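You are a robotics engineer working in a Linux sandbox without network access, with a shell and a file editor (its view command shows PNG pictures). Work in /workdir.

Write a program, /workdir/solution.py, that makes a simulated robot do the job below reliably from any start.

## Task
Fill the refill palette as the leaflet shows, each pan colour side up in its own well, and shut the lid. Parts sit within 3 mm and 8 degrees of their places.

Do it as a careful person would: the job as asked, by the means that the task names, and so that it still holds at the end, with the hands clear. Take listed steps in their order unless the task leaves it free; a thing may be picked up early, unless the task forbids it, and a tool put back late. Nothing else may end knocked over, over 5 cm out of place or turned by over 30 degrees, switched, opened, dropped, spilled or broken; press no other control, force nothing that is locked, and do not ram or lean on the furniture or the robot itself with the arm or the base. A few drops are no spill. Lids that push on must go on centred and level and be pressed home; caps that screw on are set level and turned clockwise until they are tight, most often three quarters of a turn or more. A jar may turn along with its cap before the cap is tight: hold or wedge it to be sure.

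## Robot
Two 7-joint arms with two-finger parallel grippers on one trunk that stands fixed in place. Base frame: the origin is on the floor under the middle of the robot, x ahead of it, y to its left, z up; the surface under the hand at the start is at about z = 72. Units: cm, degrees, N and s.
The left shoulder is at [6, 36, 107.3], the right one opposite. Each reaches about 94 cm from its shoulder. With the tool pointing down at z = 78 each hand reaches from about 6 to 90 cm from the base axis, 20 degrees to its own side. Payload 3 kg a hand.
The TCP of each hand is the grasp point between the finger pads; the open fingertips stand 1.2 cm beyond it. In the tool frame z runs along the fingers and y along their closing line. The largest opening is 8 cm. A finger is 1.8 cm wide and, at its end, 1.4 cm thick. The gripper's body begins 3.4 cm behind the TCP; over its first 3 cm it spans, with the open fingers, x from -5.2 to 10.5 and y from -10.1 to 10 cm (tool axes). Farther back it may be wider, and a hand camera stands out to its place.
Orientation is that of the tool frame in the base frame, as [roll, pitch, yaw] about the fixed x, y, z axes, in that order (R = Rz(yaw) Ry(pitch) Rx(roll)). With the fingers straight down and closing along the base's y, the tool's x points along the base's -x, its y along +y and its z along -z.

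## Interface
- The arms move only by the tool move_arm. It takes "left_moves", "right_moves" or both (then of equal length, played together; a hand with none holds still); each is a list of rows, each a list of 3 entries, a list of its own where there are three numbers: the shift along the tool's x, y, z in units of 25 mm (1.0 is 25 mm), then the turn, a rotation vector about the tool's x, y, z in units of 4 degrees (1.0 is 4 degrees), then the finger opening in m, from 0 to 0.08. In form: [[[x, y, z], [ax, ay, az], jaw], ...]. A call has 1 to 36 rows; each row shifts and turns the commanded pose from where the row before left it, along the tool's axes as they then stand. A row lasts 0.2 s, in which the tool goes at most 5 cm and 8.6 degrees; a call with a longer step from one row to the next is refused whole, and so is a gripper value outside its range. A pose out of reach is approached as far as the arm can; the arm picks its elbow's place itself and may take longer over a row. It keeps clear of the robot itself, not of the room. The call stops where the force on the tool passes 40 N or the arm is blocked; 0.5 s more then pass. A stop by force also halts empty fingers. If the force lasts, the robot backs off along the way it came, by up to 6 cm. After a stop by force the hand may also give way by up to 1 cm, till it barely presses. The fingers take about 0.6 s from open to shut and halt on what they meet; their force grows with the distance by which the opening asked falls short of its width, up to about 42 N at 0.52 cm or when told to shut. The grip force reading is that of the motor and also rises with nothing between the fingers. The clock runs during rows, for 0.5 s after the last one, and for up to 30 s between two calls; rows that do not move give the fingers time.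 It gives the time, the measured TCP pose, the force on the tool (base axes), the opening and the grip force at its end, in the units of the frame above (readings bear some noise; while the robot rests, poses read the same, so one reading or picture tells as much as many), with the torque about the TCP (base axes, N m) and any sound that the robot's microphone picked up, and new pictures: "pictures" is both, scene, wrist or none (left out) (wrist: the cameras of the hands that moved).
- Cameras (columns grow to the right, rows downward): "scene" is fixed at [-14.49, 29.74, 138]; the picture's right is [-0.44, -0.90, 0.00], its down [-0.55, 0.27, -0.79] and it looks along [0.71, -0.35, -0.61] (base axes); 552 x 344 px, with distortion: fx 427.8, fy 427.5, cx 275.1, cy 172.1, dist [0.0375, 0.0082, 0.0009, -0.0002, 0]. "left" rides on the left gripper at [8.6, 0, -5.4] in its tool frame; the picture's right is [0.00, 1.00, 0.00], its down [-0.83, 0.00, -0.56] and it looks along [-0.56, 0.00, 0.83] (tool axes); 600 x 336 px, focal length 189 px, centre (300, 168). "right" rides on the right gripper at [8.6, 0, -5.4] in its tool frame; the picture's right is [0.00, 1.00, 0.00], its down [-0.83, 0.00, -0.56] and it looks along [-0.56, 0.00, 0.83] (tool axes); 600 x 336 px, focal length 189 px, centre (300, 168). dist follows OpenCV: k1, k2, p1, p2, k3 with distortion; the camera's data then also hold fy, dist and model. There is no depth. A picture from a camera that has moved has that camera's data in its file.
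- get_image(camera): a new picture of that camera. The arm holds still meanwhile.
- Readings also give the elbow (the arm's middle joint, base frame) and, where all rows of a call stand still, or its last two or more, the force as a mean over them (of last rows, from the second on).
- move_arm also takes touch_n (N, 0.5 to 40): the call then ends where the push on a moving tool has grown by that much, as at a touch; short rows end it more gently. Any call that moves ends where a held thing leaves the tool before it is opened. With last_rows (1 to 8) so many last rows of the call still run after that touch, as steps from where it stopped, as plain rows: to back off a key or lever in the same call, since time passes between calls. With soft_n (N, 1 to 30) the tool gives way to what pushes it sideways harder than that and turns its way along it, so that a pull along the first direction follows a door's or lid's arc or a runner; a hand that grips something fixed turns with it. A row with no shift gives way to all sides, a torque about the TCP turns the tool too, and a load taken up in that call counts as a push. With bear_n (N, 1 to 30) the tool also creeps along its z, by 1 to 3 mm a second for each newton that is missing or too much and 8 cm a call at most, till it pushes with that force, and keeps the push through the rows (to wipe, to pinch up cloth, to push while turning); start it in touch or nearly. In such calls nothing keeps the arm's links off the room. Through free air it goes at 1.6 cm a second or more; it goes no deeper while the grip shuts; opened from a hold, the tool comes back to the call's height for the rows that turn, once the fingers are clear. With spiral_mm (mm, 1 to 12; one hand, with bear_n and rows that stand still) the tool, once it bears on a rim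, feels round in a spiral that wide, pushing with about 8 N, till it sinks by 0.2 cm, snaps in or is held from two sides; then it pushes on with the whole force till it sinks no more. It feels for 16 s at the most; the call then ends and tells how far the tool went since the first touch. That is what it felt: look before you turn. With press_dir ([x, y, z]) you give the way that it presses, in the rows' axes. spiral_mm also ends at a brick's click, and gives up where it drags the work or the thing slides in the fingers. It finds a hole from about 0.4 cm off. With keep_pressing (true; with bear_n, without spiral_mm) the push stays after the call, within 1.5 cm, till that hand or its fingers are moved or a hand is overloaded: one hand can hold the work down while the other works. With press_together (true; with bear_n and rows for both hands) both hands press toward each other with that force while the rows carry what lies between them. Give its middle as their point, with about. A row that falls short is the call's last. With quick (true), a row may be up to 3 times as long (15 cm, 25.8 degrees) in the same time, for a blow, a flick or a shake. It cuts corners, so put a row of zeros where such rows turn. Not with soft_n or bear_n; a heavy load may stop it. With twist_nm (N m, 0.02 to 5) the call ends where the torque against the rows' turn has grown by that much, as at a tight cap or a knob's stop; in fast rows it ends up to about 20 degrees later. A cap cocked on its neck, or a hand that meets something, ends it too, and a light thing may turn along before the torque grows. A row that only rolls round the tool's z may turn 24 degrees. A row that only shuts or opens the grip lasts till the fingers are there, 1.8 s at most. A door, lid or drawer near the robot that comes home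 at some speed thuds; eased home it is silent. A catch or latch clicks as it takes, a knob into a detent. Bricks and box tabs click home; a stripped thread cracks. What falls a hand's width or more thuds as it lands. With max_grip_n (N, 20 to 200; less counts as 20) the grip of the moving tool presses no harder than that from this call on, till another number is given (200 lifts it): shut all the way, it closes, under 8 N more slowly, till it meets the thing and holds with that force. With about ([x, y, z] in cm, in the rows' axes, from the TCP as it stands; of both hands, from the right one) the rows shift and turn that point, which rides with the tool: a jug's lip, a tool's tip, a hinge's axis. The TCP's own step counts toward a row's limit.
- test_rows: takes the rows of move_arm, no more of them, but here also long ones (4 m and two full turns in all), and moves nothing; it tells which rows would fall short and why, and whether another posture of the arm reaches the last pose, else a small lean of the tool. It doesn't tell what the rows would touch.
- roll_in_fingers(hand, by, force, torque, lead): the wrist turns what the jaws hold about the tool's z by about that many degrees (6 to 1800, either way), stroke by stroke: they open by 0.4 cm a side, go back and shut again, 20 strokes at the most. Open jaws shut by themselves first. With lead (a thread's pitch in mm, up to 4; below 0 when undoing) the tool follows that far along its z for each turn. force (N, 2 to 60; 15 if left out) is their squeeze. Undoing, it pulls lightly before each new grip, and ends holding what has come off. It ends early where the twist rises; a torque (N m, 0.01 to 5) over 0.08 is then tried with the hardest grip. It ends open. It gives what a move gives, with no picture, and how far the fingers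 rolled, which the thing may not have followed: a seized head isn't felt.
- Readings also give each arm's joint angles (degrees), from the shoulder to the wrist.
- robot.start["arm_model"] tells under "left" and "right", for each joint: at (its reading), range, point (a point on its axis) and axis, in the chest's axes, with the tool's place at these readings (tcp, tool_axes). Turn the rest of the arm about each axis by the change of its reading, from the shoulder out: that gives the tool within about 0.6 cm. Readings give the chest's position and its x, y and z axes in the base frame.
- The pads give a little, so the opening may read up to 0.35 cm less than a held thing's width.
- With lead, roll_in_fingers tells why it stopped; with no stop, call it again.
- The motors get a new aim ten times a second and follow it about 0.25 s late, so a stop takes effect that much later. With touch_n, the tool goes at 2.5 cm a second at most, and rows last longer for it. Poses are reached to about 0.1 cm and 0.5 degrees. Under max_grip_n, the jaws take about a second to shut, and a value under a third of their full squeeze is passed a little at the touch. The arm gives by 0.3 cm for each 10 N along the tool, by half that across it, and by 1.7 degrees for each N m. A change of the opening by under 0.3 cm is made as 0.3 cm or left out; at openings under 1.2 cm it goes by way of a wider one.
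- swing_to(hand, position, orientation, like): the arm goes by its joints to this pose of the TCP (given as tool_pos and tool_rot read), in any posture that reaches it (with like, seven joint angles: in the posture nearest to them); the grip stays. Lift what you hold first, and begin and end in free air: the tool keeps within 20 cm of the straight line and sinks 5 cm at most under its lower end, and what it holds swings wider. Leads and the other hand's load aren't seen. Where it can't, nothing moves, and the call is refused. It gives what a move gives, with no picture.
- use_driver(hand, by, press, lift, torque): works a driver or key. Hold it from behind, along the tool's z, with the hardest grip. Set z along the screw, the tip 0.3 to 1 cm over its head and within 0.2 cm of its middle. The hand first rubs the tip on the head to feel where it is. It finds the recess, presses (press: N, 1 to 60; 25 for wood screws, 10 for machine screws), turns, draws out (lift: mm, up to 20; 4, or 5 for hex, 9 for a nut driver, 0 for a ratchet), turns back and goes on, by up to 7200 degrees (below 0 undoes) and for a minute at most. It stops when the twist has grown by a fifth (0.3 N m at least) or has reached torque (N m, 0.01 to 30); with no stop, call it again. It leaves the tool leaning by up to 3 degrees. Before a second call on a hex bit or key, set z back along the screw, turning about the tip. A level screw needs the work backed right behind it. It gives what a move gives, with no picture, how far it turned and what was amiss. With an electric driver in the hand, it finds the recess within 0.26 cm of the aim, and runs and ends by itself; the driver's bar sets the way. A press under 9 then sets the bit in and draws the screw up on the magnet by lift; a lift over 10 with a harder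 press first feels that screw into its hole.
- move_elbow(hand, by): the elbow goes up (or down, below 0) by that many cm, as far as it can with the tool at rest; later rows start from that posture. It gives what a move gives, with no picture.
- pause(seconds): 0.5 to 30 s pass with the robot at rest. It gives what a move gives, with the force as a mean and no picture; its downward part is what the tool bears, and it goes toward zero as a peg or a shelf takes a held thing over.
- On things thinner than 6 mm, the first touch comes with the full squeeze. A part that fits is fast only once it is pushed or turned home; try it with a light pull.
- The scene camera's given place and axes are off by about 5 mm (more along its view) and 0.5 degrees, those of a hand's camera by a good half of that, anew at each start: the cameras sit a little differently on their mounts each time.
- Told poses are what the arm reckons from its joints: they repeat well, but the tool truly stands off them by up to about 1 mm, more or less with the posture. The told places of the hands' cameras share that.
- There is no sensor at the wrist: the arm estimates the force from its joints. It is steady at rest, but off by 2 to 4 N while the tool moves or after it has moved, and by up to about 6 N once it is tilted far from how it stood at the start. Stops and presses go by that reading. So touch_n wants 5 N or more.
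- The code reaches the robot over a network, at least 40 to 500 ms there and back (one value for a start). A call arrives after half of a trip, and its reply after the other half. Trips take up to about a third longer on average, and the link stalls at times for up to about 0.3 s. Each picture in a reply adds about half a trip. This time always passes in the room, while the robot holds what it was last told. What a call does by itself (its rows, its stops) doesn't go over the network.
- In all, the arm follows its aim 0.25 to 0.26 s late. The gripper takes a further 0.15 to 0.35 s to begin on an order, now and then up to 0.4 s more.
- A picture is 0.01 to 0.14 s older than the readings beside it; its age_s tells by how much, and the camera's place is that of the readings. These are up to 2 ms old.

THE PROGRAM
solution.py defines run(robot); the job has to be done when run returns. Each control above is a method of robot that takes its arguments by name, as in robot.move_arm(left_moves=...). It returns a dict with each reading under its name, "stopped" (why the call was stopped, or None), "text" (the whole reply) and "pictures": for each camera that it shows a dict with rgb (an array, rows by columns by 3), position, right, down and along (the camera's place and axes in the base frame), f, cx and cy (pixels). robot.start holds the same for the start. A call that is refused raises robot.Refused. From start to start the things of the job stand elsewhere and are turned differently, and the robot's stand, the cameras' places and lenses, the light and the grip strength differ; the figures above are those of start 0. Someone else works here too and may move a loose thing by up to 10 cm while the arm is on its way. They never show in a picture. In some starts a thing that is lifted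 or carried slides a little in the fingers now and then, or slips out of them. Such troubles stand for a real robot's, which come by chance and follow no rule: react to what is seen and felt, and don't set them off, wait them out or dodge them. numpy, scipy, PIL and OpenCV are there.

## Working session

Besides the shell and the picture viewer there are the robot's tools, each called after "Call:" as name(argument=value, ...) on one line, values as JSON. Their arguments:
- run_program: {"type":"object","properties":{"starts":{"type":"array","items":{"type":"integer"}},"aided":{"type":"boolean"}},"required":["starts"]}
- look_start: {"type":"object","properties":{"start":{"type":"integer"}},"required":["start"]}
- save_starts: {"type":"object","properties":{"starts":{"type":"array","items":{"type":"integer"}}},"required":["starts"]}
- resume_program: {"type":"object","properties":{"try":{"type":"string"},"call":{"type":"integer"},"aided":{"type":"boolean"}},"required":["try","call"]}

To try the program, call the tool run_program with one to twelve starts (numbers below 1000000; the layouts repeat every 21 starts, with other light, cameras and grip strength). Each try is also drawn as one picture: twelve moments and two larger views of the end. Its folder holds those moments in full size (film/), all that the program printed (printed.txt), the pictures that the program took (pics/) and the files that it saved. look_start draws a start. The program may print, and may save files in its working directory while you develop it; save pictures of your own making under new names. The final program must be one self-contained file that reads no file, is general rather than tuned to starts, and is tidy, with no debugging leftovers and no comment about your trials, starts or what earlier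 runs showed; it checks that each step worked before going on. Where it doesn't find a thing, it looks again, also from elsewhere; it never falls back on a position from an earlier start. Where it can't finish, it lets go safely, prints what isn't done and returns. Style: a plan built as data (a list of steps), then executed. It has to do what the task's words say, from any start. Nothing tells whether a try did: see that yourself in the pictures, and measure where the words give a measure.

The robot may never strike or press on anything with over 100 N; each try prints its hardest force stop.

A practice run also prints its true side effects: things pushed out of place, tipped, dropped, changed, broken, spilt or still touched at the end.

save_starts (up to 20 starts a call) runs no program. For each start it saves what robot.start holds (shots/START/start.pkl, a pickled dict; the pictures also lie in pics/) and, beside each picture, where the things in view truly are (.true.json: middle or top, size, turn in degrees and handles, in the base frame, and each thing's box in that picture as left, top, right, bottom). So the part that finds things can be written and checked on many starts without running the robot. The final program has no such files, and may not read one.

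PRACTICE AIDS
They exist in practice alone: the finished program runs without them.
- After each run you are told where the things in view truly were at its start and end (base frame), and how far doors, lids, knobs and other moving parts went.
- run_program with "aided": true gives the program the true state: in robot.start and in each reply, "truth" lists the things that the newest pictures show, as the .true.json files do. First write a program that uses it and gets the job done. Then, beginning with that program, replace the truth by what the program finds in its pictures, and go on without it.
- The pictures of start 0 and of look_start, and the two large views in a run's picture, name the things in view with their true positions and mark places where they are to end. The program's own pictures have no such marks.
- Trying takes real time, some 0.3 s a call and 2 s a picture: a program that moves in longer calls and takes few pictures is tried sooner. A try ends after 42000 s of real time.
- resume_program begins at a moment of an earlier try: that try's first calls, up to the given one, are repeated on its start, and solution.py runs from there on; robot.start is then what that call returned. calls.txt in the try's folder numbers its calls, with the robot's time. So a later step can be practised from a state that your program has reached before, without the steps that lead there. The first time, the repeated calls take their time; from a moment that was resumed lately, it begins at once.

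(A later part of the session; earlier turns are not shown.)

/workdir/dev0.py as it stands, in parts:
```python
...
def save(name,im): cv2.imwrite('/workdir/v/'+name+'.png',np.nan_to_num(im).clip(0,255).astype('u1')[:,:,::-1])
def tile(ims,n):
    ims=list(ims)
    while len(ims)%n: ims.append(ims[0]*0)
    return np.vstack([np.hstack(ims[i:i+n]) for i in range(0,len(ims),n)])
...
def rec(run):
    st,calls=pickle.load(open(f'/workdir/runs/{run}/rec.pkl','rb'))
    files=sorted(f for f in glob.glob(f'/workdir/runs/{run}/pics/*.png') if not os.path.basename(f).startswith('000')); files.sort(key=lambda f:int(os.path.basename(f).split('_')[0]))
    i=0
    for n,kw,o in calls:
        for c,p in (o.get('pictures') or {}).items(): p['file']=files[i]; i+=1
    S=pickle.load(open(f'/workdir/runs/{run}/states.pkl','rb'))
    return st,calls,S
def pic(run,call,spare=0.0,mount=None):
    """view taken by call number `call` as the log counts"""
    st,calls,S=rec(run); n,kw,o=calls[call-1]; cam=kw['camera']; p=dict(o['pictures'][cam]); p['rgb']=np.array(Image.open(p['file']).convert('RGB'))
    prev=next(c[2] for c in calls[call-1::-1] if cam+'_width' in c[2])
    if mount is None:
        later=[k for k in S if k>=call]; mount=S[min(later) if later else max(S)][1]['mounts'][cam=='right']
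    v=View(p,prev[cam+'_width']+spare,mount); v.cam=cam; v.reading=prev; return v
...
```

```bash
cd /workdir && cat src/p6.py
```

```text
# --------------------------------------------------------------------- the job

# Where the left hand takes its first pictures, above everything on the table.
SURVEY = np.array([(38, 20, 102, 180, 20), (38, -4, 102, 180, 20), (56, -4, 102, 160, 20), (58, 16, 102, 100, 15),
                   (72, 26, 102, 10, 32), (82, 6, 102, -15, 32), (76, -12, 102, -30, 32)], float)
SURVEY_SHIFTS = np.array([(0, 0, 0, 0, 0), (-4, 5, 0, 25, 0), (-3, -3, 1, -20, 0)])   # to look from elsewhere
WORK_MIDDLE, WORK_HALF = np.array([58.0, 8.0]), np.array([38.0, 44.0])
TIPPED = 55.0    # the lid's angle while parts are fetched from behind it
LEVEL = np.eye(3)
ORIGIN = np.zeros(3)
ARM_MOUNT = Box.spanning(ORIGIN, LEVEL, (-10, -55, 60), (19, 55, 74.5))
UNSEEN = Box.spanning(ORIGIN, LEVEL, (20, -80, TABLE), (130, 80, 98.5))


class Job:
    def __init__(self, robot):
        self.robot = robot
        self.hands = [Hand("left", robot), Hand("right", robot)]
        self.active = self.hands[0]
        self.palette = self.lid = self.light = self.leaflet = None
        self.lid_open = 0.0
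        self.clutter = []
        self.loose = {}      # well -> spot of its part
        self.lost = {}       # well -> where its part was before it was lost from sight
        self.seated = set()
        self.surveys = 0
        self.safe_places = []   # places that are known to be on the table

    # ------------------------------------------------------------ moving about

    def part_box(self, well, spot):
        return Box.standing(spot, well.shape.half)

    def well_spot(self, well, palette=None):
        """Where the top of a seated part is."""
        palette = self.palette if palette is None else palette
        return spot_in(palette, well.place, palette[2] + well.shape.height)

    def astray(self, well):
        """Whether a loose part rests on something other than the bare table."""
        return well in self.loose and self.loose[well][2] > TABLE + well.shape.height + 0.01

    def tray_boxes(self, exact=False):
        """The tray as one block or, for fingers that have to come down on it, piece by piece."""
        if exact:
            return [Box.standing(at_height(self.palette, DECK - 0.25), TRAY)] + [
                self.part_box(well, self.well_spot(well) - (0, 0, 0.25, 0)) for well in self.seated]
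        return [Box.standing(at_height(self.palette, FLOOR + 1.0 if self.seated else DECK), TRAY)]

    def obstacles(self, hand, but=None, lid=None, tray=True):
        """All that a hand has to keep clear of, `but` one well's part."""
        other = -hand.side
        boxes = [WALL, ARM_MOUNT, Box.spanning(ORIGIN, LEVEL, (0, other * 35 - 12, 112), (42, other * 35 + 12, 150))]
        if self.lid is None:
            return boxes + [UNSEEN]
        boxes += self.clutter + [self.part_box(well, spot) for well, spot in self.loose.items() if well is not but]
        if lid is not False:
            boxes += lid_boxes(self.palette, self.lid if lid is None else lid)
        return boxes + self.upright() + (self.tray_boxes(self.astray(but)) if tray else [])

    def go(self, hand, pose, opening=None, but=None):
        if hand is not self.active:
            self.active.travel(self.active.rest, self.obstacles(self.active), 8.0)
            self.active = hand
        hand.travel(pose, self.obstacles(hand, but), opening)

    def raise_hands(self):
        for hand in sorted(self.hands, key=lambda hand: hand.pose[0]):
            hand.lead(np.r_[hand.pose[:2], max(hand.pose[2], 110), hand.pose[3:]], 3.0)
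            hand.travel(hand.rest, [WALL, UNSEEN], 8.0)

    # ----------------------------------------------------------------- looking

    def vantages(self, hand, target, distances, tilts=(0, 15, 30)):
        """Free poses from which a hand's camera sees the target past the lid, the nearest first."""
        headings = np.arange(-120, 420, 15)
        poses = np.vstack([looking(target, headings, tilt, distance) for distance in distances for tilt in tilts])
        room, slack = hand.check(poses, self.obstacles(hand), 8.0)
        cameras = poses[:, :3] + tool_axes(poses) @ CAMERA
        sight = lid_box(self.palette, self.lid).distance(np.linspace(target[:3], cameras, 40)[3:]).min(0)
        return poses[(room > 2.2) & (slack > 5) & (sight > 1.0) & (poses[:, 2] > TABLE + 5)]

    def look_around(self, target, count, distances=(17, 21, 26)):
        """Views of a target from headings that lie apart, taken with the working hand if it can."""
        options = [(hand, self.vantages(hand, target, distances))
                   for hand in sorted(self.hands, key=lambda hand: hand is not self.active)]
        hand, poses = max(options, key=lambda option: min(len(np.unique(option[1][:, 3] % 360)), 10))
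        views, headings = [], []
        while len(poses) and len(views) < count:
            alike = sum(np.maximum(80 - np.abs(wrap(poses[:, 3] - heading)), 0) for heading in headings)
            pose = poses[np.argmin(effort(hand.pose, poses) / 2 + poses[:, 2] + poses[:, 4] / 2 + alike / 2)]
            self.go(hand, pose, 8.0)
            views.append(hand.look())
            headings.append(pose[3])
            poses = poses[np.abs(wrap(poses[:, 3] - pose[3])) > 20]
        if not views:
            raise Trouble("no hand gets a view of it")
        return views

    def calibrate_hand(self, hand, views=()):
        """Find how a hand's camera sits, from near views of the palette at headings far apart."""
        views = list(views)
        poses = self.vantages(hand, self.palette, (16, 19, 23, 28), (0, 15))
        if len(poses):
            low, high = poses[:, 3].min(), poses[:, 3].max()
            spare = max(high - low - 200, 0) / 2
            wanted = sorted(np.linspace(low + spare, high - spare, 4), reverse=hand.pose[3] > (low + high) / 2)
            for heading in wanted:
                self.go(hand, poses[np.argmin(np.abs(poses[:, 3] - heading) / 3 + poses[:, 2])], 8.0)
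                views.append(hand.look())
        result = calibrate(views, self.palette, hand.mount, self.seated)
        log('calibrate', hand.name, result)  #DBG
        if result is None:
            raise Trouble("the palette's chips do not show")
        self.palette, hand.mount = result
        hand.calibrated = True
        return views

    def calibrate_right_hand(self):
        self.find_palette_again(self.look_around(self.palette, 1))
        self.calibrate_hand(self.hands[1])

    def upright(self):
        """The leaflet, as a list of boxes."""
        return [] if self.leaflet is None else [leaflet_box(self.leaflet, 20.0)]

    def sight_parts(self, views, middle, half, shapes=(SQUARE, ROUND, STICK)):
        """Finds on the table; what only shows through the lid's pane counts for less."""
        finds = []
        for lid, discount in (([lid_box(self.palette, self.lid)], 0), (lid_boxes(self.palette, self.lid)[1:], 0.15)):
            clear = [view.without(self.upright() + lid) for view in views]
            finds += [replace(find, score=find.score - discount)
                      for find in search_parts(clear, middle, half, self.light, TABLE, shapes)]
        solid = self.upright() + self.tray_boxes() + [ARM_MOUNT]
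        return [find for find in finds if min(box.distance(find.spot[:3]) for box in solid) > 0.4]

    def note_lid(self, views):
        lid = find_lid(views, self.palette, self.light)
        if lid is None:
            raise Trouble("the lid is not to be seen")
        self.lid, self.lid_open = lid, max(lid, self.lid_open)

    def take_stock(self, views):
        """Work out from these views where the lid, the leaflet, the loose parts and other things stand."""
        self.light = tray_light(views, self.palette)
        self.note_lid(views)
        self.leaflet = find_leaflet([view.without(lid_boxes(self.palette, self.lid)[1:]) for view in views],
                                    self.light, self.palette)
        found = assign_parts(self.sight_parts(views, WORK_MIDDLE, WORK_HALF),
                             [well for well in WELLS if well not in self.seated])
        self.loose = {well: find.spot for well, find in found.items()}
        flat = self.tray_boxes() + [self.part_box(well, spot) for well, spot in self.loose.items()]
        known = flat + self.upright() + [lid_box(self.palette, self.lid)]
        self.clutter = find_clutter([view.without(known) for view in views], self.light, flat)
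        self.safe_places += [spot[:2] for spot in self.loose.values()]
        log('found', self.palette, self.lid, self.leaflet, len(self.clutter), {w.name[:3]: (f.spot.round(1).tolist(), round(f.score, 2), round(f.mismatch(w.colour), 2)) for w, f in found.items()})  #DBG

    def survey(self):
        """Find the palette, its lid, the parts and what else stands on the table."""
        hand, views = self.hands[0], []
        self.surveys += 1
        for pose in SURVEY + SURVEY_SHIFTS[(self.surveys - 1) % len(SURVEY_SHIFTS)]:
            self.go(hand, pose, 8.0)
            views.append(hand.look())
        palette, fit = spot_palette(views, WORK_MIDDLE, WORK_HALF - 12, range(0, 360, 3), self.seated)
        log('survey', palette, fit)  #DBG
        if fit < 0.5:
            raise Trouble("the palette is not to be seen")
        self.palette = spot_palette(views, palette, (1, 1), palette[3] + np.arange(-2, 2.1, 0.5), self.seated)[0]
        self.take_stock(views)
        for spot in sorted(self.loose.values(), key=lambda spot: -apart(spot, hand.shoulder)):
            if apart(spot, hand.shoulder) > 70 and all(apart(spot, view.position) > 17 for view in views):
                outward = unit(spot[:2] - hand.shoulder[:2])
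                pose = np.r_[hand.shoulder[:2] + 86 * outward, 102, bearing(outward), 32]
                if hand.check(pose, self.obstacles(hand), 8.0)[0] > 2:
                    self.go(hand, pose)
                    views.append(hand.look())
        if not hand.calibrated:
            views = self.calibrate_hand(hand, views)
        keep('survey', views)  #DBG
        self.take_stock(views)

    def find_palette_again(self, views, reach=12):
        turns = np.arange(-3 * reach, 3 * reach + 1, 2)
        palette, fit = spot_palette(views, self.palette, (reach, reach), self.palette[3] + turns, self.seated)
        log('palette again', palette, palette - self.palette, fit)  #DBG
        if fit < 0.5:
            raise Trouble("the palette is not to be seen")
        if apart(palette, self.palette) > 0.4 or abs(palette[3] - self.palette[3]) > 2:
            self.palette = palette

    def unhidden(self, views):
        return [view.without(self.upright() + lid_boxes(self.palette, self.lid)[1:]) for view in views]

    def place_palette(self, views, well):
        """Take up small shifts of the palette from near views."""
        fits = [fit for view in views if (fit := fit_palette(view, self.palette, self.seated, well)) is not None]
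        if fits:
            self.palette = at_height(np.mean(fits, 0), FLOOR)

    def in_well(self, well, spot, highest):
        top = self.well_spot(well)
        return (apart(spot, top) < 0.3 and spot[2] > top[2] - 0.45
                and highest < top[2] + (0.08 if well.shape is STICK else 0.25))

    def shows_seated(self, views, well):
        """Whether at least two of these views show a part lying level on the floor of its well."""
        top = self.well_spot(well)
        views = [view for view in views if view.shows(top)]
        log('seated finds', well.name, [(round(f.score, 2), round(f.mismatch(well.colour), 2)) for f in search_parts(views, top, (0.5, 0.5), self.light, FLOOR, (well.shape,))] if views else None)  #DBG
        if len(views) < 2 or not any(find.passes_for(well) for find in search_parts(
                views, top, (0.5, 0.5), self.light, FLOOR, (well.shape,))):
            return False
        spot, highest, fit = fit_askew(views, well.shape, top)
        log('seated?', well.name, to_local(self.well_spot(well), spot), highest - self.well_spot(well)[2], fit, len(views), fit > 0.4 and self.in_well(well, spot, highest))  #DBG
        return fit > 0.4 and self.in_well(well, spot, highest)

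    def locate(self, views, well, middle, half):
        """The spot and the highest edge of a part that may lie on anything within `half` of `middle`, or None."""
        shape, views = well.shape, self.unhidden(views)
        if self.shows_seated(views, well):
            return self.well_spot(well), FLOOR
        finds = [find for base in (TABLE, FLOOR, DECK, FLOOR + 1.0)
                 for find in search_parts(views, middle, (half, half), self.light, base, (shape,))
                 if base == TABLE or self.tray_boxes()[0].distance(find.spot[:3]) < 2.0]
        others = {**self.loose, **{other: self.well_spot(other) for other in self.seated}}
        finds = [find for find in finds if find.passes_for(well) and not any(
            apart(find.spot, spot) < 1.5 and find.mismatch(other.colour) <= find.mismatch(well.colour)
            for other, spot in others.items())]
        best, most = None, 0.33
        for find in sorted(finds, key=lambda find: find.mismatch(well.colour) - find.score)[:6]:
            spot, highest, fit = fit_askew(views, shape, find.spot)
            log('candidate', find.spot, find.score, find.mismatch(well.colour), spot, highest, fit)  #DBG
            ground = FLOOR if (np.abs(to_local(self.palette, spot)[:2]) < TRAY).all() else TABLE
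            if fit - find.mismatch(well.colour) / 2 > most and spot[2] > ground + shape.height - 0.45:
                best, most = (spot, highest), fit - find.mismatch(well.colour) / 2
        return best

    def note_part(self, well, spot, highest):
        """Take note of a part as seated, as level on the table, or as astray."""
        level = TABLE + well.shape.height
        if self.in_well(well, spot, highest):
            self.seated.add(well)
        elif highest < level + 0.45:
            self.loose[well] = at_height(spot, level)
        else:
            self.loose[well] = at_height(spot, max(spot[2], level + 0.1))

    def lose(self, well, place):
        self.loose.pop(well, None)
        self.seated.discard(well)
        self.lost[well] = place

    def find_again(self, well):
        """Look for a lost part: about the place where it was, then all over the table, then on the tray."""
        place = self.lost[well]
        views = self.look_around(place, 3)
        self.place_palette(views, well)
        found = self.locate(views, well, place, 13)
        del self.lost[well]
        if found is None:
            self.survey()
            if well in self.loose:
                return
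            found = self.locate(self.look_around(self.palette, 4), well, self.palette, 17)
        log('FOUND', well.name, found)  #DBG
        if found is None:
            raise Trouble(f"the {well.name} is not to be seen")
        self.note_part(well, *found)
```

```bash
cd /workdir && cat src/p7.py src/p8.py
```

```text
    # ---------------------------------------------------------- choosing moves

    def picks(self, well, spot, hand, grip, skew=0.0, lid=None):
        """The poses at which a hand can take a part from a spot, and their costs."""
        poses = grip.poses(spot, headings_on(well.shape.period, spot[3] + skew))
        costs = grasp_costs(hand, poses, self.obstacles(hand, well, lid), opening_for(well.shape, skew))
        return poses[np.isfinite(costs)], costs[np.isfinite(costs)]

    def seatings(self, well, lid=None):
        """The ways to set a part into its well; the fingers come down on the sides where its neighbours leave room."""
        spot, moves = self.well_spot(well), []
        headings = headings_on(180, spot[3] + (0 if well.shape is STICK else 90))
        for hand in self.hands:
            for rank, grip in enumerate(SEATING_GRIPS):
                poses = grip.poses(spot, headings)
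                costs = grasp_costs(hand, poses, self.obstacles(hand, well, lid, tray=False), opening_for(well.shape))
                moves += [Move(cost + 0.8 * rank + 4 * (hand is not self.active), hand, grip, 0.0, None, pose)
                          for pose, cost in zip(poses, costs) if np.isfinite(cost)]
        return sorted(moves, key=lambda move: move.cost)

    def direct_move(self, well, spot, seatings, lid=None):
        """The best way to take a part from a spot straight to its well; None if there is none."""
        best = None
        for seating in seatings:
            if best is not None and seating.cost + 2.4 > best.cost:
                break
            for pose, cost in zip(*self.picks(well, spot, seating.hand, seating.grip, lid=lid)):
                cost += seating.cost + abs(pose[3] - seating.target[3]) / 60
                if best is None or cost < best.cost:
                    best = replace(seating, cost=cost, source=pose)
        return best

    def fetchings(self, well, lid=None):
        """The ways to take a part from where it lies, whatever the hand's lean, the best first."""
        grips, skews = FETCH_GRIPS, {SQUARE: (0, -8, 8, 45), ROUND: (0,), STICK: (0, -12, 12)}[well.shape]
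        if self.astray(well):
            grips, skews = STRAY_GRIPS, skews[:3]
        return sorted((Move(cost + abs(grip.tilt) / 12 + abs(skew) ** 0.5 / 2 + 20 * abs(grip.bite - FETCH_BITE),
                            hand, grip, skew, pose, None)
                       for hand in self.hands for grip in grips for skew in skews
                       for pose, cost in zip(*self.picks(well, self.loose[well], hand, grip, skew, lid))),
                      key=lambda move: move.cost)

    def free_places(self, well):
        """Places on the table with room for a part and the fingers, the nearest to that part first."""
        corners = to_world(self.palette, TRAY * [(1, 1), (1, -1), (-1, 1), (-1, -1)])[:, :2]
        sides = ConvexHull(np.vstack([self.safe_places, corners])).equations
        places = grid(WORK_HALF, 2.0).reshape(-1, 2) + WORK_MIDDLE
        places = places[(places @ sides[:, :2].T + sides[:, 2]).max(1) < -1.0]
        places = np.c_[places, np.full(len(places), TABLE + well.shape.height)]
        room = np.min([box.distance(places) for box in self.obstacles(self.active, well)], 0)
        places = places[room > max(well.shape.half[0] + 1.0, 3.6)]
        return places[np.argsort(np.linalg.norm(places - self.loose[well][:3], axis=1))]

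    def staging_move(self, well, lid):
        """The best way to move an awkward part to a place from which it can go into its well."""
        seatings, places, best = self.seatings(well, lid), self.free_places(well), None
        for fetching in self.fetchings(well)[:4]:
            hand, grip = fetching.hand, fetching.grip
            turns = np.array([0, -20, 20, -40, 40, -70, 70])
            poses = grip.poses(places[:, None], fetching.source[3] + turns).reshape(-1, 5)
            costs = grasp_costs(hand, poses, self.obstacles(hand, well), opening_for(well.shape, fetching.skew))
            costs += fetching.cost + effort(fetching.source, poses) / 6 + apart_all(poses, self.palette) / 8
            for k in np.argsort(costs)[:240:6]:
                if not costs[k] + 5 < (np.inf if best is None else best.cost):
                    break
                spot = np.r_[places[k // len(turns)], poses[k, 3] - (45 if fetching.skew == 45 else 0)]
                onward = self.direct_move(well, spot, seatings, lid)
                if onward and (best is None or costs[k] + onward.cost - seatings[0].cost + 2.6 < best.cost):
                    best = replace(fetching, cost=costs[k] + onward.cost - seatings[0].cost + 2.6, target=poses[k])
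        return best

    # ---------------------------------------------------------- handling parts

    def sight_part(self, hand, well, move):
        """Look at a part from its hover. Returns the pose at which to grip it."""
        expected = self.loose[well]
        spot = fit_part(hand.look(), well.shape, expected, 0.7, 10.0)
        if spot is None:
            self.lose(well, expected)
            raise Trouble("it was not where it had been")
        self.loose[well] = spot
        pose = move.grip.poses(spot, move.source[3] + wrap(spot[3] - expected[3], well.shape.period))
        if np.isinf(grasp_costs(hand, pose[None], self.obstacles(hand, well), opening_for(well.shape, move.skew))):
            raise Trouble("it lay otherwise than it had seemed")
        return pose

    def take(self, well, move):
        """Grip a part and lift it."""
        hand, shape, astray = move.hand, well.shape, self.astray(well)
        opening = opening_for(shape, move.skew)
        self.go(hand, raised(move.source), opening)
        pose = move.source if astray else self.sight_part(hand, well, move)
        spot = self.loose[well]
        hand.lead(raised(pose, 1.0))
        hand.settle(raised(pose, 1.0), 0.12)
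        met = hand.straight(pose, 0.3, touch_n=GUARD)
        if met:
            hand.straight(raised(hand.pose, 0.15))
        if astray or hand.pose[2] < pose[2] + move.grip.bite - 0.2:
            hand.set_jaws(0.0)
        width = 2 * shape.half[1] * (1.38 if move.skew == 45 else 1)
        if abs(hand.width - width + 0.05) > 0.3:
            hand.mishaps.append(pose)
            hand.set_jaws(opening)
            self.lose(well, spot)
            raise Trouble("the fingers did not get it squarely")
        log('held', hand.from_world(spot), hand.pose - pose, met)  #DBG
        hand.hold = Hold(well, move, hand.from_world(spot) * [1, 0, 1, 0] - [0, 0, 0, 45 * (move.skew == 45)])
        hand.lead(raised(pose))

    def sight_held(self, hand):
        """Measure how far along the fingers a part has come to sit. Returns the view, less that part."""
        view, shape = hand.look(1.2), hand.hold.well.shape
        seen = fit_part(view, shape, hand.to_world(hand.hold.spot), 0.7, 0.0)
        if seen is not None:
            slide = hand.from_world(seen) - hand.hold.spot
            log('held now', hand.from_world(seen), slide)  #DBG
            hand.hold.spot[:3] += slide[:3] * (0.5 if abs(slide[0]) < 0.15 else 1.0)
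        part = hand.to_world(hand.hold.spot)
        return view.without([Box.spanning(part[:3], turned("z", part[3]),
                                          (*-np.array(shape.half), -shape.height), (*shape.half, 0))])

    def let_go(self, hand, opening, aside=0.0):
        hand.hold = None
        hand.set_jaws(opening, aside)
        hand.straight(raised(hand.pose))

    def set_down(self, hand, pose):
        """Put the held part on the table."""
        well, skew = hand.hold.well, hand.hold.move.skew
        self.go(hand, raised(pose), but=well)
        if not hand.straight(raised(pose, 1.0), touch_n=GUARD):
            hand.straight(raised(pose, -0.3), 0.16, touch_n=6)
        spot = hand.to_world(hand.hold.spot)
        self.let_go(hand, opening_for(well.shape, skew))
        self.loose[well] = at_height(spot, TABLE + well.shape.height)
        if spot[2] > self.loose[well][2] + 0.4:
            self.lose(well, spot)

    def stage(self, well, lid):
        """Move a part to a handier place on the table."""
        move = self.staging_move(well, lid)
        if move is None:
            raise Trouble(f"no hand can get at the {well.name}")
        log('STAGE', well.name, move.hand.name, move.grip, move.skew, move.source, move.target, move.cost)  #DBG
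        self.take(well, move)
        self.set_down(move.hand, move.target)

    def sits(self, view, well):
        """Whether this view shows a part in the middle of the well."""
        self.place_palette([view], well)
        top = self.well_spot(well)
        seen = fit_part(view, well.shape, top, 0.5)
        log('sits', well.name, seen is not None and (to_local(top, seen), seen[3] - top[3]))  #DBG
        return seen is not None and apart(seen, top) < 0.17

    def leeway(self, hand, well):
        """How far the hand gives way along the fingers' line, so that they open clear of a seated neighbour."""
        offsets = [(self.well_spot(other) - self.well_spot(well))[:3] @ hand.axes for other in self.seated]
        return -0.1 * sum(np.sign(y) for x, y, _ in offsets if abs(x) < 1.5 and abs(y) < 4.5)

    def feel_into_well(self, hand, pose):
        """Lower the held part to a pose; where it lands on the well's rim, try again a little to each side.

        Returns whether it went all the way down at once.
        """
        for x, y in FEELING:
            aim = pose + np.r_[turned("z", pose[3]) @ (x, y, 0), 0, 0]
            hand.lead(raised(aim, 0.8), touch_n=GUARD)
            hand.settle(raised(aim, 0.8), 0.08)
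            hand.straight(raised(aim, -0.15), 0.14, touch_n=6)
            log('down', hand.pose - aim, (x, y))  #DBG
            if hand.pose[2] < aim[2] + 0.2:
                return x == y == 0 and hand.pose[2] < aim[2] + 0.09
            hand.straight(raised(hand.pose, 0.4))
        raise Trouble("it does not go into its well")

    def seat(self, well, move):
        """Take a part to its well and set it in."""
        log('SEAT', well.name, move.hand.name, move.grip, move.source, move.target, move.cost)  #DBG
        hand, shape = move.hand, well.shape
        self.take(well, move)
        self.go(hand, raised(move.target), but=well)
        view = self.sight_held(hand)
        palette = fit_palette(view, self.palette, self.seated, well)
        if palette is None:
            self.find_palette_again([view])
            raise Trouble("the palette is not where it was")
        self.palette = at_height(palette, FLOOR)
        top, held = self.well_spot(well, palette), hand.hold.spot
        pose = np.r_[0, 0, 0, hand.pose[3] + wrap(top[3] - hand.to_world(held)[3], shape.period), hand.pose[4]]
        pose[:3] = top[:3] - tool_axes(pose) @ held[:3]
        smoothly = self.feel_into_well(hand, pose)
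        self.let_go(hand, 2 * shape.half[1] + {SQUARE: 0.22, ROUND: 0.3, STICK: 0.8}[shape], self.leeway(hand, well))
        self.lose(well, top)
        if smoothly and self.sits(hand.look(), well):
            del self.lost[well]
            self.seated.add(well)

    def fill(self, well):
        """Bring one part into its well, by way of other places if need be."""
        for _ in range(8):
            if well not in {*self.loose, *self.lost, *self.seated}:
                self.lose(well, self.palette)
            strays = [other for other in self.loose if self.astray(other)]
            if self.lost:
                self.find_again(next(iter(self.lost)))
            elif strays:
                self.stage(strays[0], self.lid_open)
            elif well in self.seated:
                return
            elif self.lid < self.lid_open - 2:
                self.swing_lid(self.lid_open)
            elif move := self.direct_move(well, self.loose[well], self.seatings(well)):
                self.seat(well, move)
            elif self.hindered(well):
                self.clear_behind_lid()
            else:
                self.stage(well, self.lid)
        raise Trouble("it does not get nearer to its well")
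    # ----------------------------------------------------------------- the lid

    def push_lid(self, angle):
        """Lead the lid to an angle with the shut fingertips, which then still touch it."""
        angles = np.linspace(self.lid + np.sign(self.lid - angle) * 7, angle, int(abs(self.lid - angle) / 3) + 4)
        options = []
        for hand in self.hands:
            boxes = self.obstacles(hand, lid=False, tray=False)
            for heading in headings_on(0, self.palette[3]):
                poses = lid_pushes(self.palette, angles, heading)
                start = grasp_costs(hand, poses[:1], self.obstacles(hand), 0.0)[0]
                cost = max(start, grasp_costs(hand, poses[::4], boxes, 0.0).max()) + 3 * (hand is not self.active)
                options.append((cost + abs(wrap(heading - self.palette[3] - 90, 180)) / 30, hand, poses))
        cost, hand, poses = min(options, key=lambda option: option[0])
        log('PUSH', self.lid, angle, hand.name, cost, poses[0], poses[-1])  #DBG
        if np.isinf(cost):
            raise Trouble("no hand can get at the lid")
        self.go(hand, raised(poses[0]), 0.0)
        hand.set_jaws(0.0)
        hand.lead(poses[0])
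        hand.play(poses[1:], touch_n=15)
        self.lid = angle
        return hand, poses

    def leave_lid(self, hand, away):
        """Take the fingers off the lid and see how it stands."""
        hand.straight(hand.pose + away)
        hand.straight(raised(hand.pose, HOVER + 1))
        middle = (lid_box(self.palette, self.lid).middle + self.palette[:3]) / 2
        views = self.look_around(np.maximum(middle, (-np.inf, -np.inf, DECK + 3)), 2, (26, 32))
        self.find_palette_again(views, 4)
        self.note_lid(views)
        log('lid now', self.lid)  #DBG

    def swing_lid(self, angle):
        hand, poses = self.push_lid(angle)
        self.leave_lid(hand, np.r_[unit(poses[-2, :2] - poses[-1, :2]), 0, 0, 0])
        if abs(self.lid - angle) > 6:
            raise Trouble("the lid did not follow")

    def hindered(self, well):
        """Whether a part is much easier to get at with the lid tipped forward."""
        costs = [min([move.cost for move in self.fetchings(well, lid)], default=99) for lid in (self.lid_open, TIPPED)]
        return costs[0] > costs[1] + 4

    def clear_behind_lid(self):
        """Tip the lid forward and fetch out the parts that it keeps the hands from."""
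        wells = [well for well, spot in self.loose.items()
                 if to_local(self.palette, spot)[1] > 0 and not self.direct_move(well, spot, self.seatings(well))
                 and self.hindered(well)]
        self.swing_lid(TIPPED)
        for well in wells:
            if well in self.loose and self.staging_move(well, self.lid_open):
                self.stage(well, self.lid_open)

    def shut_lid(self):
        """Ease the lid down and press it home."""
        clicks = {hand: hand.clicks for hand in self.hands}
        hand, poses = self.push_lid(0.0)
        for force in (16, 34):
            hand.straight(raised(poses[-1], -2.2), 0.1, touch_n=force)
            if hand.clicks > clicks[hand]:
                break
        self.leave_lid(hand, np.zeros(5))
        if self.lid > 3:
            raise Trouble("the lid did not stay shut")
        if hand.clicks == clicks[hand]:
            raise Trouble("its catch did not click")

    # -------------------------------------------------------- checks and mishaps

    def inspect(self):
        """See that every part lies in its well, and fill again what does not."""
        views = self.look_around(self.palette, 4)
        self.find_palette_again(views)
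        views = self.unhidden(views)
        self.place_palette(views, WELLS[len(WELLS) // 2])
        for well in WELLS:
            if well in self.seated and not self.shows_seated(views, well):
                self.lose(well, self.well_spot(well))
        for well in WELLS:
            self.fill(well)

    def recover(self):
        """Get the working hand free and empty, so that a step can begin anew."""
        hand = self.active
        if hand.pose[2] < TABLE + HOVER + 1:
            hand.straight(raised(hand.pose, HOVER - 0.5))
        if hand.hold:
            move = hand.hold.move
            self.set_down(hand, move.target if self.astray(hand.hold.well) else move.source)

    def withdraw(self):
        self.recover()
        self.go(self.active, self.active.rest, 8.0)


# -------------------------------------------------------------------- the plan


@dataclass(frozen=True)
class Step:
    aim: str
    action: object
    arguments: tuple = ()
    tries: int = 4
    needs: str = ""    # the aim of the step without which this one makes no sense


RAISE, FIND, CHECK = "raise the hands", "find the palette and its parts", "see every part in its well"
PLAN = [
    Step(RAISE, Job.raise_hands),
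    Step(FIND, Job.survey, needs=RAISE),
    Step("calibrate the right hand's camera", Job.calibrate_right_hand, tries=2, needs=FIND),
    *[Step(f"set the {well.name} into its well", Job.fill, (well,), tries=7, needs=FIND) for well in WELLS],
    Step(CHECK, Job.inspect, tries=5, needs=FIND),
    Step("shut the lid", Job.shut_lid, needs=CHECK),
    Step("take the hands away", Job.withdraw),
]


def attempt(job, step):
    """Work at a step until it holds. Returns None, or what kept it from being done."""
    reason = None
    for _ in range(step.tries):
        try:
            if reason or job.active.hold:
                job.recover()
            step.action(job, *step.arguments)
            return None
        except (Trouble, job.robot.Refused) as trouble:
            reason = str(trouble)
            log('TROUBLE', step.aim, reason)  #DBG
            if isinstance(trouble, Slipped):
                job.lose(trouble.well, trouble.place)
    return reason


def run(robot):
    job = Job(robot)
    keep('job', job)  #DBG
    undone = {}
    for step in PLAN:
        reason = "an earlier step is not done" if step.needs in undone else attempt(job, step)
        if reason:
            undone[step.aim] = reason
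    print("\n".join(f"Not done: {aim} ({reason})." for aim, reason in undone.items())
          or "The palette is filled and its lid is shut.")
```

```bash
cd /workdir && cat devtail.py dev0.py t10.py t11.py sub.py build.py; cat lg rs sq; ls; ls tries 2>/dev/null | tail
```

```text
import pickle, time, traceback
np.set_printoptions(suppress=True, linewidth=250, precision=2, legacy='1.25')
LOG=[]; KEPT={}; REC=[]; CAP=900
def log(*a): LOG.append('[%d] '%len(REC)+' '.join('%.2f'%x if isinstance(x,(float,np.floating)) else str(x) for x in a))
def keep(k,v): KEPT[k]=v
class Recorder:
    def __init__(s,r): s.r=r; s.start=r.start; s.Refused=r.Refused
    def __getattr__(s,n):
        def call(**kw):
            if len(REC)>=CAP: raise RuntimeError('call cap')
            out=getattr(s.r,n)(**kw)
            REC.append((n,kw,{k:({c:{a:b for a,b in p.items() if a!='rgb'} for c,p in v.items()} if k=='pictures' else v) for k,v in out.items()})); return out
        return call
_run=globals().get('run')
def state(job): return dict(palette=job.palette,lid=job.lid,lid_open=job.lid_open,leaflet=job.leaflet,light=job.light,clutter=[(b.middle,b.axes,b.half) for b in job.clutter],loose={w.name:s.copy() for w,s in job.loose.items()},seated=[w.name for w in job.seated],mounts=[h.mount for h in job.hands],calibrated=[h.calibrated for h in job.hands],active=job.active.name,safe=list(job.safe_places))
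STATES={}
_attempt=attempt
def attempt(job,step):
    STATES[len(REC)]=(step.aim,state(job)); log('STEP',step.aim)
    return _attempt(job,step)
def run(robot):
    t0=time.time()
    try: _run(Recorder(robot))
    except Exception: print(traceback.format_exc()[-500:]); log(traceback.format_exc())
    finally:
        last=next((c[2]['text'] for c in REC[::-1] if 'stops so far' in c[2].get('text','') or 'hardest' in c[2].get('text','')),'')
        print(len(REC),'calls; slips',sum(' SLIP ' in l for l in LOG),'troubles',sum(' TROUBLE ' in l for l in LOG),[l for l in last.splitlines() if 'hardest' in l])
        log('real',time.time()-t0,'cpu',time.process_time())
        open('log.txt','w').write('\n'.join(LOG)+'\n')
        pickle.dump(({k:v for k,v in robot.start.items() if k!='pictures'},REC),open('rec.pkl','wb'))
        pickle.dump(STATES,open('states.pkl','wb'))
import sys,pickle,time,os
from build import core
exec(compile(core+open('/workdir/devtail.py').read(),'core','exec'))
from vis0 import survey,load
np.set_printoptions(suppress=True,linewidth=200,precision=2)
TR=pickle.load(open('/workdir/v/truth.pkl','rb'))
def views_of(S,tags,mount=np.zeros(6)): return [View(S[t],S[t]['reading'][S[t]['cam']+'_width'],mount) for t in tags]
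SV=['s0','s1','s2','s3','s4','s5']
def save(name,im): cv2.imwrite('/workdir/v/'+name+'.png',np.nan_to_num(im).clip(0,255).astype('u1')[:,:,::-1])
def tile(ims,n):
    ims=list(ims)
    while len(ims)%n: ims.append(ims[0]*0)
    return np.vstack([np.hstack(ims[i:i+n]) for i in range(0,len(ims),n)])
def drawbox(im,v,b,col):
    c=b.corners(); p=v.project(c)
    for i in range(8):
        for j in (1,2,4):
            if not i&j and ((c[[i,i|j]]-v.position)@v.axes[:,2]>1).all(): cv2.line(im,tuple((p[i]*8).astype(int).tolist()),tuple((p[i|j]*8).astype(int).tolist()),col,1,cv2.LINE_AA,3)
import glob,json
from PIL import Image
def record(run):
    """start, calls with pictures restored"""
    st,calls=pickle.load(open(f'/workdir/runs/{run}/rec.pkl','rb'))
    files=sorted(f for f in glob.glob(f'/workdir/runs/{run}/pics/*.png') if not os.path.basename(f).startswith('000')); files.sort(key=lambda f:int(os.path.basename(f).split('_')[0]))
    i=0
    for n,kw,o in calls:
        for c,p in (o.get('pictures') or {}).items():
            p['rgb']=np.array(Image.open(files[i]).convert('RGB')); p['file']=files[i]; i+=1
    return st,calls
class Replay:
    class Refused(Exception): pass
    def __init__(s,run): s.start,s.calls=record(run); s.i=0
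    def __getattr__(s,n):
        def call(**kw):
            m,k,o=s.calls[s.i]; assert m==n,(s.i,m,n); s.i+=1; return o
        return call
def fk(model,q):
    P=np.array(model['point'],float); A=np.array(model['axis'],float); tcp=np.array(model['tcp'],float)
    for i in range(7):
        R=Rotation.from_rotvec(A[i]*(q[i]-model['at'][i]),degrees=True).as_matrix()
        P[i+1:]=(P[i+1:]-P[i])@R.T+P[i]; A[i+1:]=A[i+1:]@R.T; tcp=R@(tcp-P[i])+P[i]
    return P,A,tcp
def world_job(w,run='009_start5'):
    class R: start=pickle.load(open(f'/workdir/runs/{run}/rec.pkl','rb'))[0]
    job=Job(R); job.palette=w['palette']; job.lid=w['lid']; job.leaflet=w['leaflet']; job.light=w['light']
    job.clutter=[Box(*b) for b in w['clutter']]; job.loose={x:w['loose'][x.name] for x in WELLS if x.name in w['loose']}
    job.safe_places=[s[:2] for s in job.loose.values()]
    return job
def topview(job,k=5,extra=()):
    im=np.full((110*k,100*k,3),255,'u1')
    def px(p): return np.stack([(p[...,0]-15)*k,(55-p[...,1])*k],-1)
    def box(b,col,fill=False):
        h=cv2.convexHull((px(b.corners())*8).astype(np.int32))
        cv2.polylines(im,[h],True,col,1,cv2.LINE_AA,3)
    for b in sorted(job.clutter,key=lambda b:b.corners()[:,2].max()):
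        h=(b.corners()[:,2].max()-72)/18; box(b,(int(255*h),0,int(255*(1-h))))
    for b in job.upright()+job.tray_boxes(): box(b,(120,120,120))
    box(lid_box(job.palette,job.lid),(0,160,0))
    for w,s in job.loose.items():
        h=cv2.convexHull((px(job.part_box(w,s).corners())*8).astype(np.int32)); cv2.fillConvexPoly(im,h,w.colour,cv2.LINE_AA,3); box(job.part_box(w,s),(0,0,0))
    for a in job.hands: cv2.circle(im,tuple(px(a.shoulder).astype(int).tolist()),80*k,(200,200,0),1)
    return im
def why(job,hand,pose,boxes,opening):
    pose=np.atleast_2d(pose); fingers=FINGER_BALLS+[0,opening/2,0,-0.35]
    balls=np.vstack([HAND_BALLS,fingers,fingers*[1,-1,1,1]]); axes=tool_axes(pose)
    links,th,slack=hand.links(pose,axes)
    c=np.concatenate([pose[:,None,:3]+balls[:,:3]@axes.transpose(0,2,1),links],1)[0]; r=np.r_[balls[:,3],np.full(links.shape[1],th)]
    d=np.array([b.distance(c)-r for b in boxes]); i,j=np.unravel_index(d.argmin(),d.shape)
    return 'slack %.0f room %.2f box %s half %s ball %s'%(slack[0],d[i,j],boxes[i].middle.round(0),boxes[i].half.round(1),balls[j].round(1) if j<len(balls) else 'link%d'%(j-len(balls)))
WN={w.name.split()[0]:w for w in WELLS}
import re,functools
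@functools.lru_cache(4)
def rec(run):
    st,calls=pickle.load(open(f'/workdir/runs/{run}/rec.pkl','rb'))
    files=sorted(f for f in glob.glob(f'/workdir/runs/{run}/pics/*.png') if not os.path.basename(f).startswith('000')); files.sort(key=lambda f:int(os.path.basename(f).split('_')[0]))
    i=0
    for n,kw,o in calls:
        for c,p in (o.get('pictures') or {}).items(): p['file']=files[i]; i+=1
    S=pickle.load(open(f'/workdir/runs/{run}/states.pkl','rb'))
    return st,calls,S
def pic(run,call,spare=0.0,mount=None):
    """view taken by call number `call` as the log counts"""
    st,calls,S=rec(run); n,kw,o=calls[call-1]; cam=kw['camera']; p=dict(o['pictures'][cam]); p['rgb']=np.array(Image.open(p['file']).convert('RGB'))
    prev=next(c[2] for c in calls[call-1::-1] if cam+'_width' in c[2])
    if mount is None:
        later=[k for k in S if k>=call]; mount=S[min(later) if later else max(S)][1]['mounts'][cam=='right']
    v=View(p,prev[cam+'_width']+spare,mount); v.cam=cam; v.reading=prev; return v
def rect(v,spot,half=2.4,step=0.02,mask=False):
    w=copy.copy(v)
    if not mask: w.shown=np.ones_like(v.shown)
    return np.nan_to_num(w.colours(to_world(np.asarray(spot,float),grid(np.broadcast_to(half,2),step)))).clip(0,255)[::-1].copy()
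def mark(im,half,circ=False,step=0.02,col=(0,255,0)):
    for p in outline(half,circ)[0][::2]: cv2.circle(im,(int(round(im.shape[1]//2+p[0]/step)),int(round(im.shape[0]//2-p[1]/step))),1,col,-1)
    return im
def fits(run):
    out=[]
    for l in open(f'/workdir/runs/{run}/log.txt'):
        m=re.match(r'\[(\d+)\] fit (\w+) \[(.*?)\] \[(.*?)\] (\S+) (\S+) (\S+)',l)
        if m: out.append((int(m[1]),{'square':SQUARE,'round':ROUND,'stick':STICK}[m[2]],np.array(m[3].split(),float),float(m[6]),float(m[7])))
    return out
from dev0 import *
def show(run,cs,wells):
    st,calls,S=rec(run); pal=S[min(k for k in S if k>=cs[-1])][1]['palette']; vs=[pic(run,c) for c in cs]
    print(run,cs,[to_local(pal,v.position).round(0).tolist() for v in vs])
    for w in wells:
        top=spot_in(pal,w.place,FLOOR+w.shape.height); t=time.time()
        s,hi,f=fit_askew(vs,w.shape,top)
        print('  %-8s'%w.name[:8],to_local(top,s),'yaw %.1f hi %.2f fit %.2f'%(wrap(s[3]-top[3],w.shape.period),hi-top[2],f),sum(v.shows(top) for v in vs))
def inspect_calls(run):
    st,calls,S=rec(run); k=next(k for k in S if S[k][0].startswith('see every'))
    return [i+1 for i,c in enumerate(calls) if c[0]=='get_image' and i>=k][:3]
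if __name__=='__main__':
    show('013_start0',[384,387,389],[WN['first']])
    for r in ('013_start0','013_start18'): show(r,inspect_calls(r),WELLS)
from dev0 import *
import t10
def job_at(run,c):
    st,calls,S=rec(run); s=S[max(k for k in S if k<c)][1]; job=world_job(s,run); job.seated={x for x in WELLS if x.name in s['seated']}; job.lid_open=s['lid_open']; return job
if __name__=='__main__':
  for run,cs in (('013_start0',[384,387,389]),('013_start0',[505,507,509]),('013_start18',[452,455,457])):
    job=job_at(run,cs[0]); vs=job.unhidden([pic(run,c) for c in cs]); job.place_palette(vs,WELLS[9]); out=[]
    for w in WELLS:
        LOG.clear(); r=job.shows_seated(vs,w); out.append('%s:%s%s'%(w.name[:4],'Y' if r else 'N',LOG[0].split('[')[-1][:-1].replace(' ','')))
    print(run,' '.join(out))
def sub(f,*pairs):
    f='/workdir/src/'+f+'.py'; p=open(f).read()
    for a,b in pairs:
        assert p.count(a)==1,(f,a,p.count(a)); p=p.replace(a,b)
    open(f,'w').write(p)
import sys,re
order=['p1','p0hand','p2','p3','p4','p5','p6','p7','p8']
import os
core=''.join(open(f'/workdir/src/{f}.py').read().strip('\n')+('\n\n' if f in('p6','p7') else '\n\n\n') for f in order if os.path.exists(f'/workdir/src/{f}.py')).rstrip('\n')+'\n'
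if __name__=='__main__':
    if sys.argv[1]=='final':
        out=''.join(l for l in core.splitlines(True) if not l.rstrip().endswith('#DBG'))
    else:
        out=core+open('/workdir/devtail.py').read()+(open(sys.argv[2]).read() if len(sys.argv)>2 else '')
    open('/workdir/solution.py','w').write(out); print(len(out.splitlines()),'lines')
#!/bin/bash
# lg RUN FROM TO [pattern] : log lines by call number, trimmed
awk -v a=$2 -v b=$3 '{n=substr($1,2)+0; if(n>=a&&n<=b)print}' /workdir/runs/$1/log.txt | grep -E "${4:-.}" | sed -E 's/\[[-0-9., ]+\] sw/sw/; s/None t/t/; s/ +/ /g; s/\[ /[/g; s/ \]/]/g; s/stopped in row ([0-9]+) \([a-z ]+\): the force on the tool changed[^;]*;[^t]*the commanded pose is now the measured one/TOUCH\1/; s/; the commanded pose is now the measured one//; s/array//g; s/Grip\(tilt=(-?[0-9]+), shift=([0-9.]+), bite=([0-9.]+)\)/G\1,\2/' | cut -c1-${W:-190}
#!/bin/bash
# rs RUNPREFIX : notable events per run
for d in /workdir/runs/$1*; do r=$(basename $d); echo "== $r"; /workdir/lg $r 0 9999 "${2:-FOUND|SLIP|TROUBLE|STAGE|lid now|real|click|Error}" | sed -E 's/ into its well//; s/set the //; s/stopped in row.*//; s/^(\[[0-9]+\]) play.*(click|thud)/\1 \2/' | cut -c1-${W:-130}; done
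#!/bin/bash
# sq RUN : one line per seating
/workdir/lg $1 ${2:-0} ${3:-9999} 'SEAT|down|sits|held |seated\?' | python3 -c "
import sys,re
o=''
for l in sys.stdin:
    n=re.findall(r'-?\d+\.?\d*',l)
    if ' SEAT ' in l: o+='\n'+' '.join(l.split()[:3])[:12]+' '+re.search(r'(left|right)',l)[1][0]+re.search(r'G\S+',l)[0]
    elif 'held now' in l: o+=' now(%s,%s)'%(n[5],n[6])
    elif ' held ' in l: o+=' dz%s'%n[7]
    elif ' down ' in l: o+=' %s@%s,%s'%(n[3],n[6].replace('0.','.'),n[7].replace('0.','.'))
    elif ' sits ' in l: o+=' sits(%s)'%(','.join(n[1:3]) if len(n)>2 else 'F')
    elif 'True' in l or 'False' in l: o+=' ?%s'%('Y' if 'True' in l else 'N(%s)'%','.join(n[1:6]))
print(o)"
build.py
cal0.py
cal1.py
dev0.py
devtail.py
lg
lib0.py
pics
rs
runs
shots
solution.py
sq
src
src_c3
src_c5a
start0
sub.py
t1.py
t10.py
t11.py
t12.py
t2.py
t3.py
t4.py
t5.py
t6.py
t7.py
t8.py
t9.py
v
vis0.py
x1.py
x2.py
x3.py
xdrop.py
```

```bash
cd /workdir && cp -r src src_c6a && ./lg 014_start7 632 650 | head -40; cat xdrop.py; cat t12.py; python - <<'E'
from dev0 import *
st,calls,S=rec('014_start7')
cs=[i+1 for i,c in enumerate(calls) if c[0]=='get_image' and 636<=i<=646]; print(cs)
ims=[]
for c in cs[-3:]:
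    v=pic('014_start7',c); ims.append(v.rgb)
save('a',tile(ims,2))
E
```

```text
[632] play left 4 [49.94 6.07 77.64 205.8 19.8] err [-0.07 0.04 -0.01 0.04 0.] 4.70 [0.1, 1.3, 2.3] t 1288.20 sw 0.87 ey 24.21 twist -5.68 
[632] SEAT peach blush left G0,0 [50.01 6.03 73.78 55.8 0.] [58.07 10.85 74.43 50.27 0.] 4.89
[632] way [[50.0, 6.0, 77.5, 55.8, 0.0]]
[633] play left 24 [49.98 6. 77.41 55.8 0.2] err [-0.03 -0.03 -0.07 0. 0.2] 4.70 [-1.2, -0.8, 0.9] t 1293.80 sw 9.65 ey 28.20 twist 16.90 
[634] fit round [50. 6.06 73. 205.8] [0. -0.03] 0.00 [1. 1. 1. 0.92] 0.00
[635] play left 3 [50.06 6.09 74.8 55.8 -0.1] err [0.06 0.03 0.02 0. -0.1] 4.70 [-2.5, -0.5, 2.9] t 1295.70 sw 9.62 ey 27.52 twist 18.81 
[636] play left 4 [49.97 6.1 73.74 55.8 -0.1] err [-0.03 0.04 -0.04 0. -0.1] 4.70 [0.0, -0.2, 1.7] t 1297.40 sw 9.50 ey 27.20 twist 19.37 
[637] jaws 0.00 3.45 18.80 None [49.96 6.1 73.75 55.8 -0.1]
[637] held [-0.01 0.05 0.75 150.] [-0.04 0.04 -0.03 0. -0.1] None
[638] play left 4 [50.01 6.05 77.45 55.9 -0.1] err [0.01 -0.01 -0.03 0.1 -0.1] 3.45 [-1.5, -0.4, 2.7] t 1301.50 sw 9.85 ey 28.40 twist 17.23 
[638] way [[58.1, 10.8, 78.1, 50.3, 0.0]]
[639] SLIP peach blush [58.09 10.92 78.12 50.3 0.2] stopped in row 5 (left hand): the held thing left the tool 1303.50
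[639] TROUBLE set the peach blush into its well the part slipped out
[639] way [[57.2, 10.0, 83.1, 45.0, 0.0]]
[640] play left 3 [57.16 9.95 83.13 45.1 0.3] err [-0.02 -0.06 0.03 0.1 0.3] 8.00 [-1.4, 0.1, 2.6] t 1305.00 sw 10.89 ey 31.60 twist 13.72 
[641] way [[59.0, 10.0, 83.1, 135.0, 0.0]]
[642] play left 14 [59.04 10.01 83.07 135.1 0.1] err [0.04 0. -0.03 0.1 0.1] 8.00 [-1.0, -1.5, 2.3] t 1309.00 sw 3.45 ey 27.91 twist 4.00 
[643] way [[59.0, 11.8, 83.1, 225.0, 0.0]]
[644] play left 13 [59.05 11.88 83.1 224.9 -0.4] err [0.05 0.05 0. -0.1 -0.4] 8.00 [-0.5, -1.4, 2.3] t 1312.70 sw -4.62 ey 24.70 twist -5.62 
[645] fit square [53.28 25.46 73.65 320.24] [0.13 -0.02] -0.03 [0. 1. 1. 1.] 0.08
[645] fit square [56.38 22.81 73.65 320.08] [0.11 -0.09] -0.19 [1. 1. 1. 0.17] -0.02
[645] fit square [59.55 20.24 73.65 320.31] [0.08 -0.03] 0.04 [1. 1. 1. 0.5] -0.02
[645] fit square [62.66 17.61 73.65 320.2] [0.06 -0.06] -0.07 [1. 1. 1. 1.] -0.01
[645] fit square [65.76 15.1 73.65 319.26] [-0.05 -0.01] -1.00 [0.83 0. 0.58 1.] 0.08
[645] fit square [68.93 12.4 73.65 320.49] [0.01 -0.07] 0.22 [0.75 0. 0.83 1.] -0.01
[645] fit square [50.65 22.36 73.65 320.56] [0.09 -0.09] 0.30 [1. 1. 1. 0.42] 0.02
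[645] fit square [53.81 19.72 73.65 320.37] [0.11 -0.1] 0.11 [1. 1. 1. 1.] -0.01
[645] fit square [56.96 17.21 73.65 320.09] [0.04 -0.01] -0.18 [1. 1. 1. 0.83] 0.00
[645] fit square [60.09 14.63 73.65 320.39] [-0.01 0.] 0.13 [1. 1. 1. 1.] 0.00
[645] fit square [63.2 12.1 73.65 320.53] [-0.1 0.05] 0.26 [1. 0.08 1. 1.] 0.06
[645] fit square [66.44 9.37 73.65 320.31] [0.04 0.01] 0.04 [1. 1. 1. 1.] -0.03
[645] fit round [49.22 18.21 73.65 320.27] [0.09 0.] 0.00 [0.5 0.67 1. 1.] 0.04
[645] fit round [53.62 14.47 73.65 320.27] [0.06 -0.06] 0.00 [0.75 1. 1. 1.] -0.02
[645] palette [57.76 14.94 72.61 320.34] [0. -0.07 -0.04 0.07] 15 16 False 0.61
[645] fit square [59.52 20.28 73.65 320.12] [0.04 -0.02] -0.15 [1. 1. 1. 1.] 0.00
[645] fit square [62.68 17.67 73.65 320.44] [0.03 -0.01] 0.17 [1. 1. 1. 1.] 0.02
[645] fit square [65.78 15.05 73.65 319.56] [-0.01 -0.04] -0.71 [0.92 1. 0.67 0.25] 0.00
[645] fit square [68.96 12.42 73.65 320.2] [0.02 -0.03] -0.06 [0.92 1. 1. 1.] -0.02
[645] fit square [53.8 19.77 73.65 320.36] [0.07 -0.07] 0.09 [1. 0.5 0. 0.58] 0.01
[645] fit square [56.97 17.27 73.65 320.3] [0. 0.04] 0.03 [1. 1. 1. 1.] 0.02

DROPS={}
_play=Hand.play
_dice=np.random.default_rng(5)
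def play(s,poses,**o):
    job=KEPT['job']; poses=np.array(poses)
    if s.hold and DROPS.get(s.hold.well.name,0)>0 and s.hold.move.grip in SEATING_GRIPS and not o and np.linalg.norm(poses[-1,:2]-s.pose[:2])>6:
        d=job.tray_boxes()[0].distance(poses[:,:3]*[1,1,0]+[0,0,72.5]); near=np.nonzero(d<1.5)[0]
        if len(near) and len(poses)<=36:
            k=max(_dice.choice(near)-1,0); well=s.hold.well; DROPS[well.name]-=1; s.hold=None
            tcps=np.vstack([s.pose,*poses])[:,:3]; axes=np.concatenate([s.axes[None],tool_axes(poses)])
            shifts=np.einsum("nij,ni->nj",axes[:-1],np.diff(tcps,axis=0))/2.5
            turns=Rotation.from_matrix(axes[:-1].transpose(0,2,1)@axes[1:]).as_rotvec(degrees=True)/4
            rows=[[a,b,0.0 if i<k else (s.width+1)/100] for i,(a,b) in enumerate(zip(shifts.tolist(),turns.tolist()))][:k+4]
            s.jaw=s.width+1; s.note(s.robot.move_arm(**{f"{s.name}_moves":rows})); log('DROP',well.name,to_local(job.palette,s.pose))
            raise Slipped(well,at_height(s.pose,DECK))
    return _play(s,poses,**o)
Hand.play=play
import re,sys,glob,numpy as np
for r in sorted(sum((glob.glob('runs/'+p+'*') for p in sys.argv[1:]),[])):
    L=open(r+'/log.txt').read().splitlines(); out=[]; kind=None; held=False
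    for l in L:
        if ' SEAT ' in l or ' STAGE ' in l: kind=l.split()[1][:2].lower()+':'+l.split()[2][:3]
        if re.match(r'\[\d+\] held \[',l): held=True
        elif held and ' way ' in l:
            w=np.array(eval(l.split(' way ')[1])); held=False
            out.append('%s%s'%('' if len(w)==1 else kind+'/%d='%len(w),'.' if len(w)==1 else '%.0f'%(w[:,2].max()-78)))
    print(r[5:],' '.join(out))
[641, 643, 645, 647]
```

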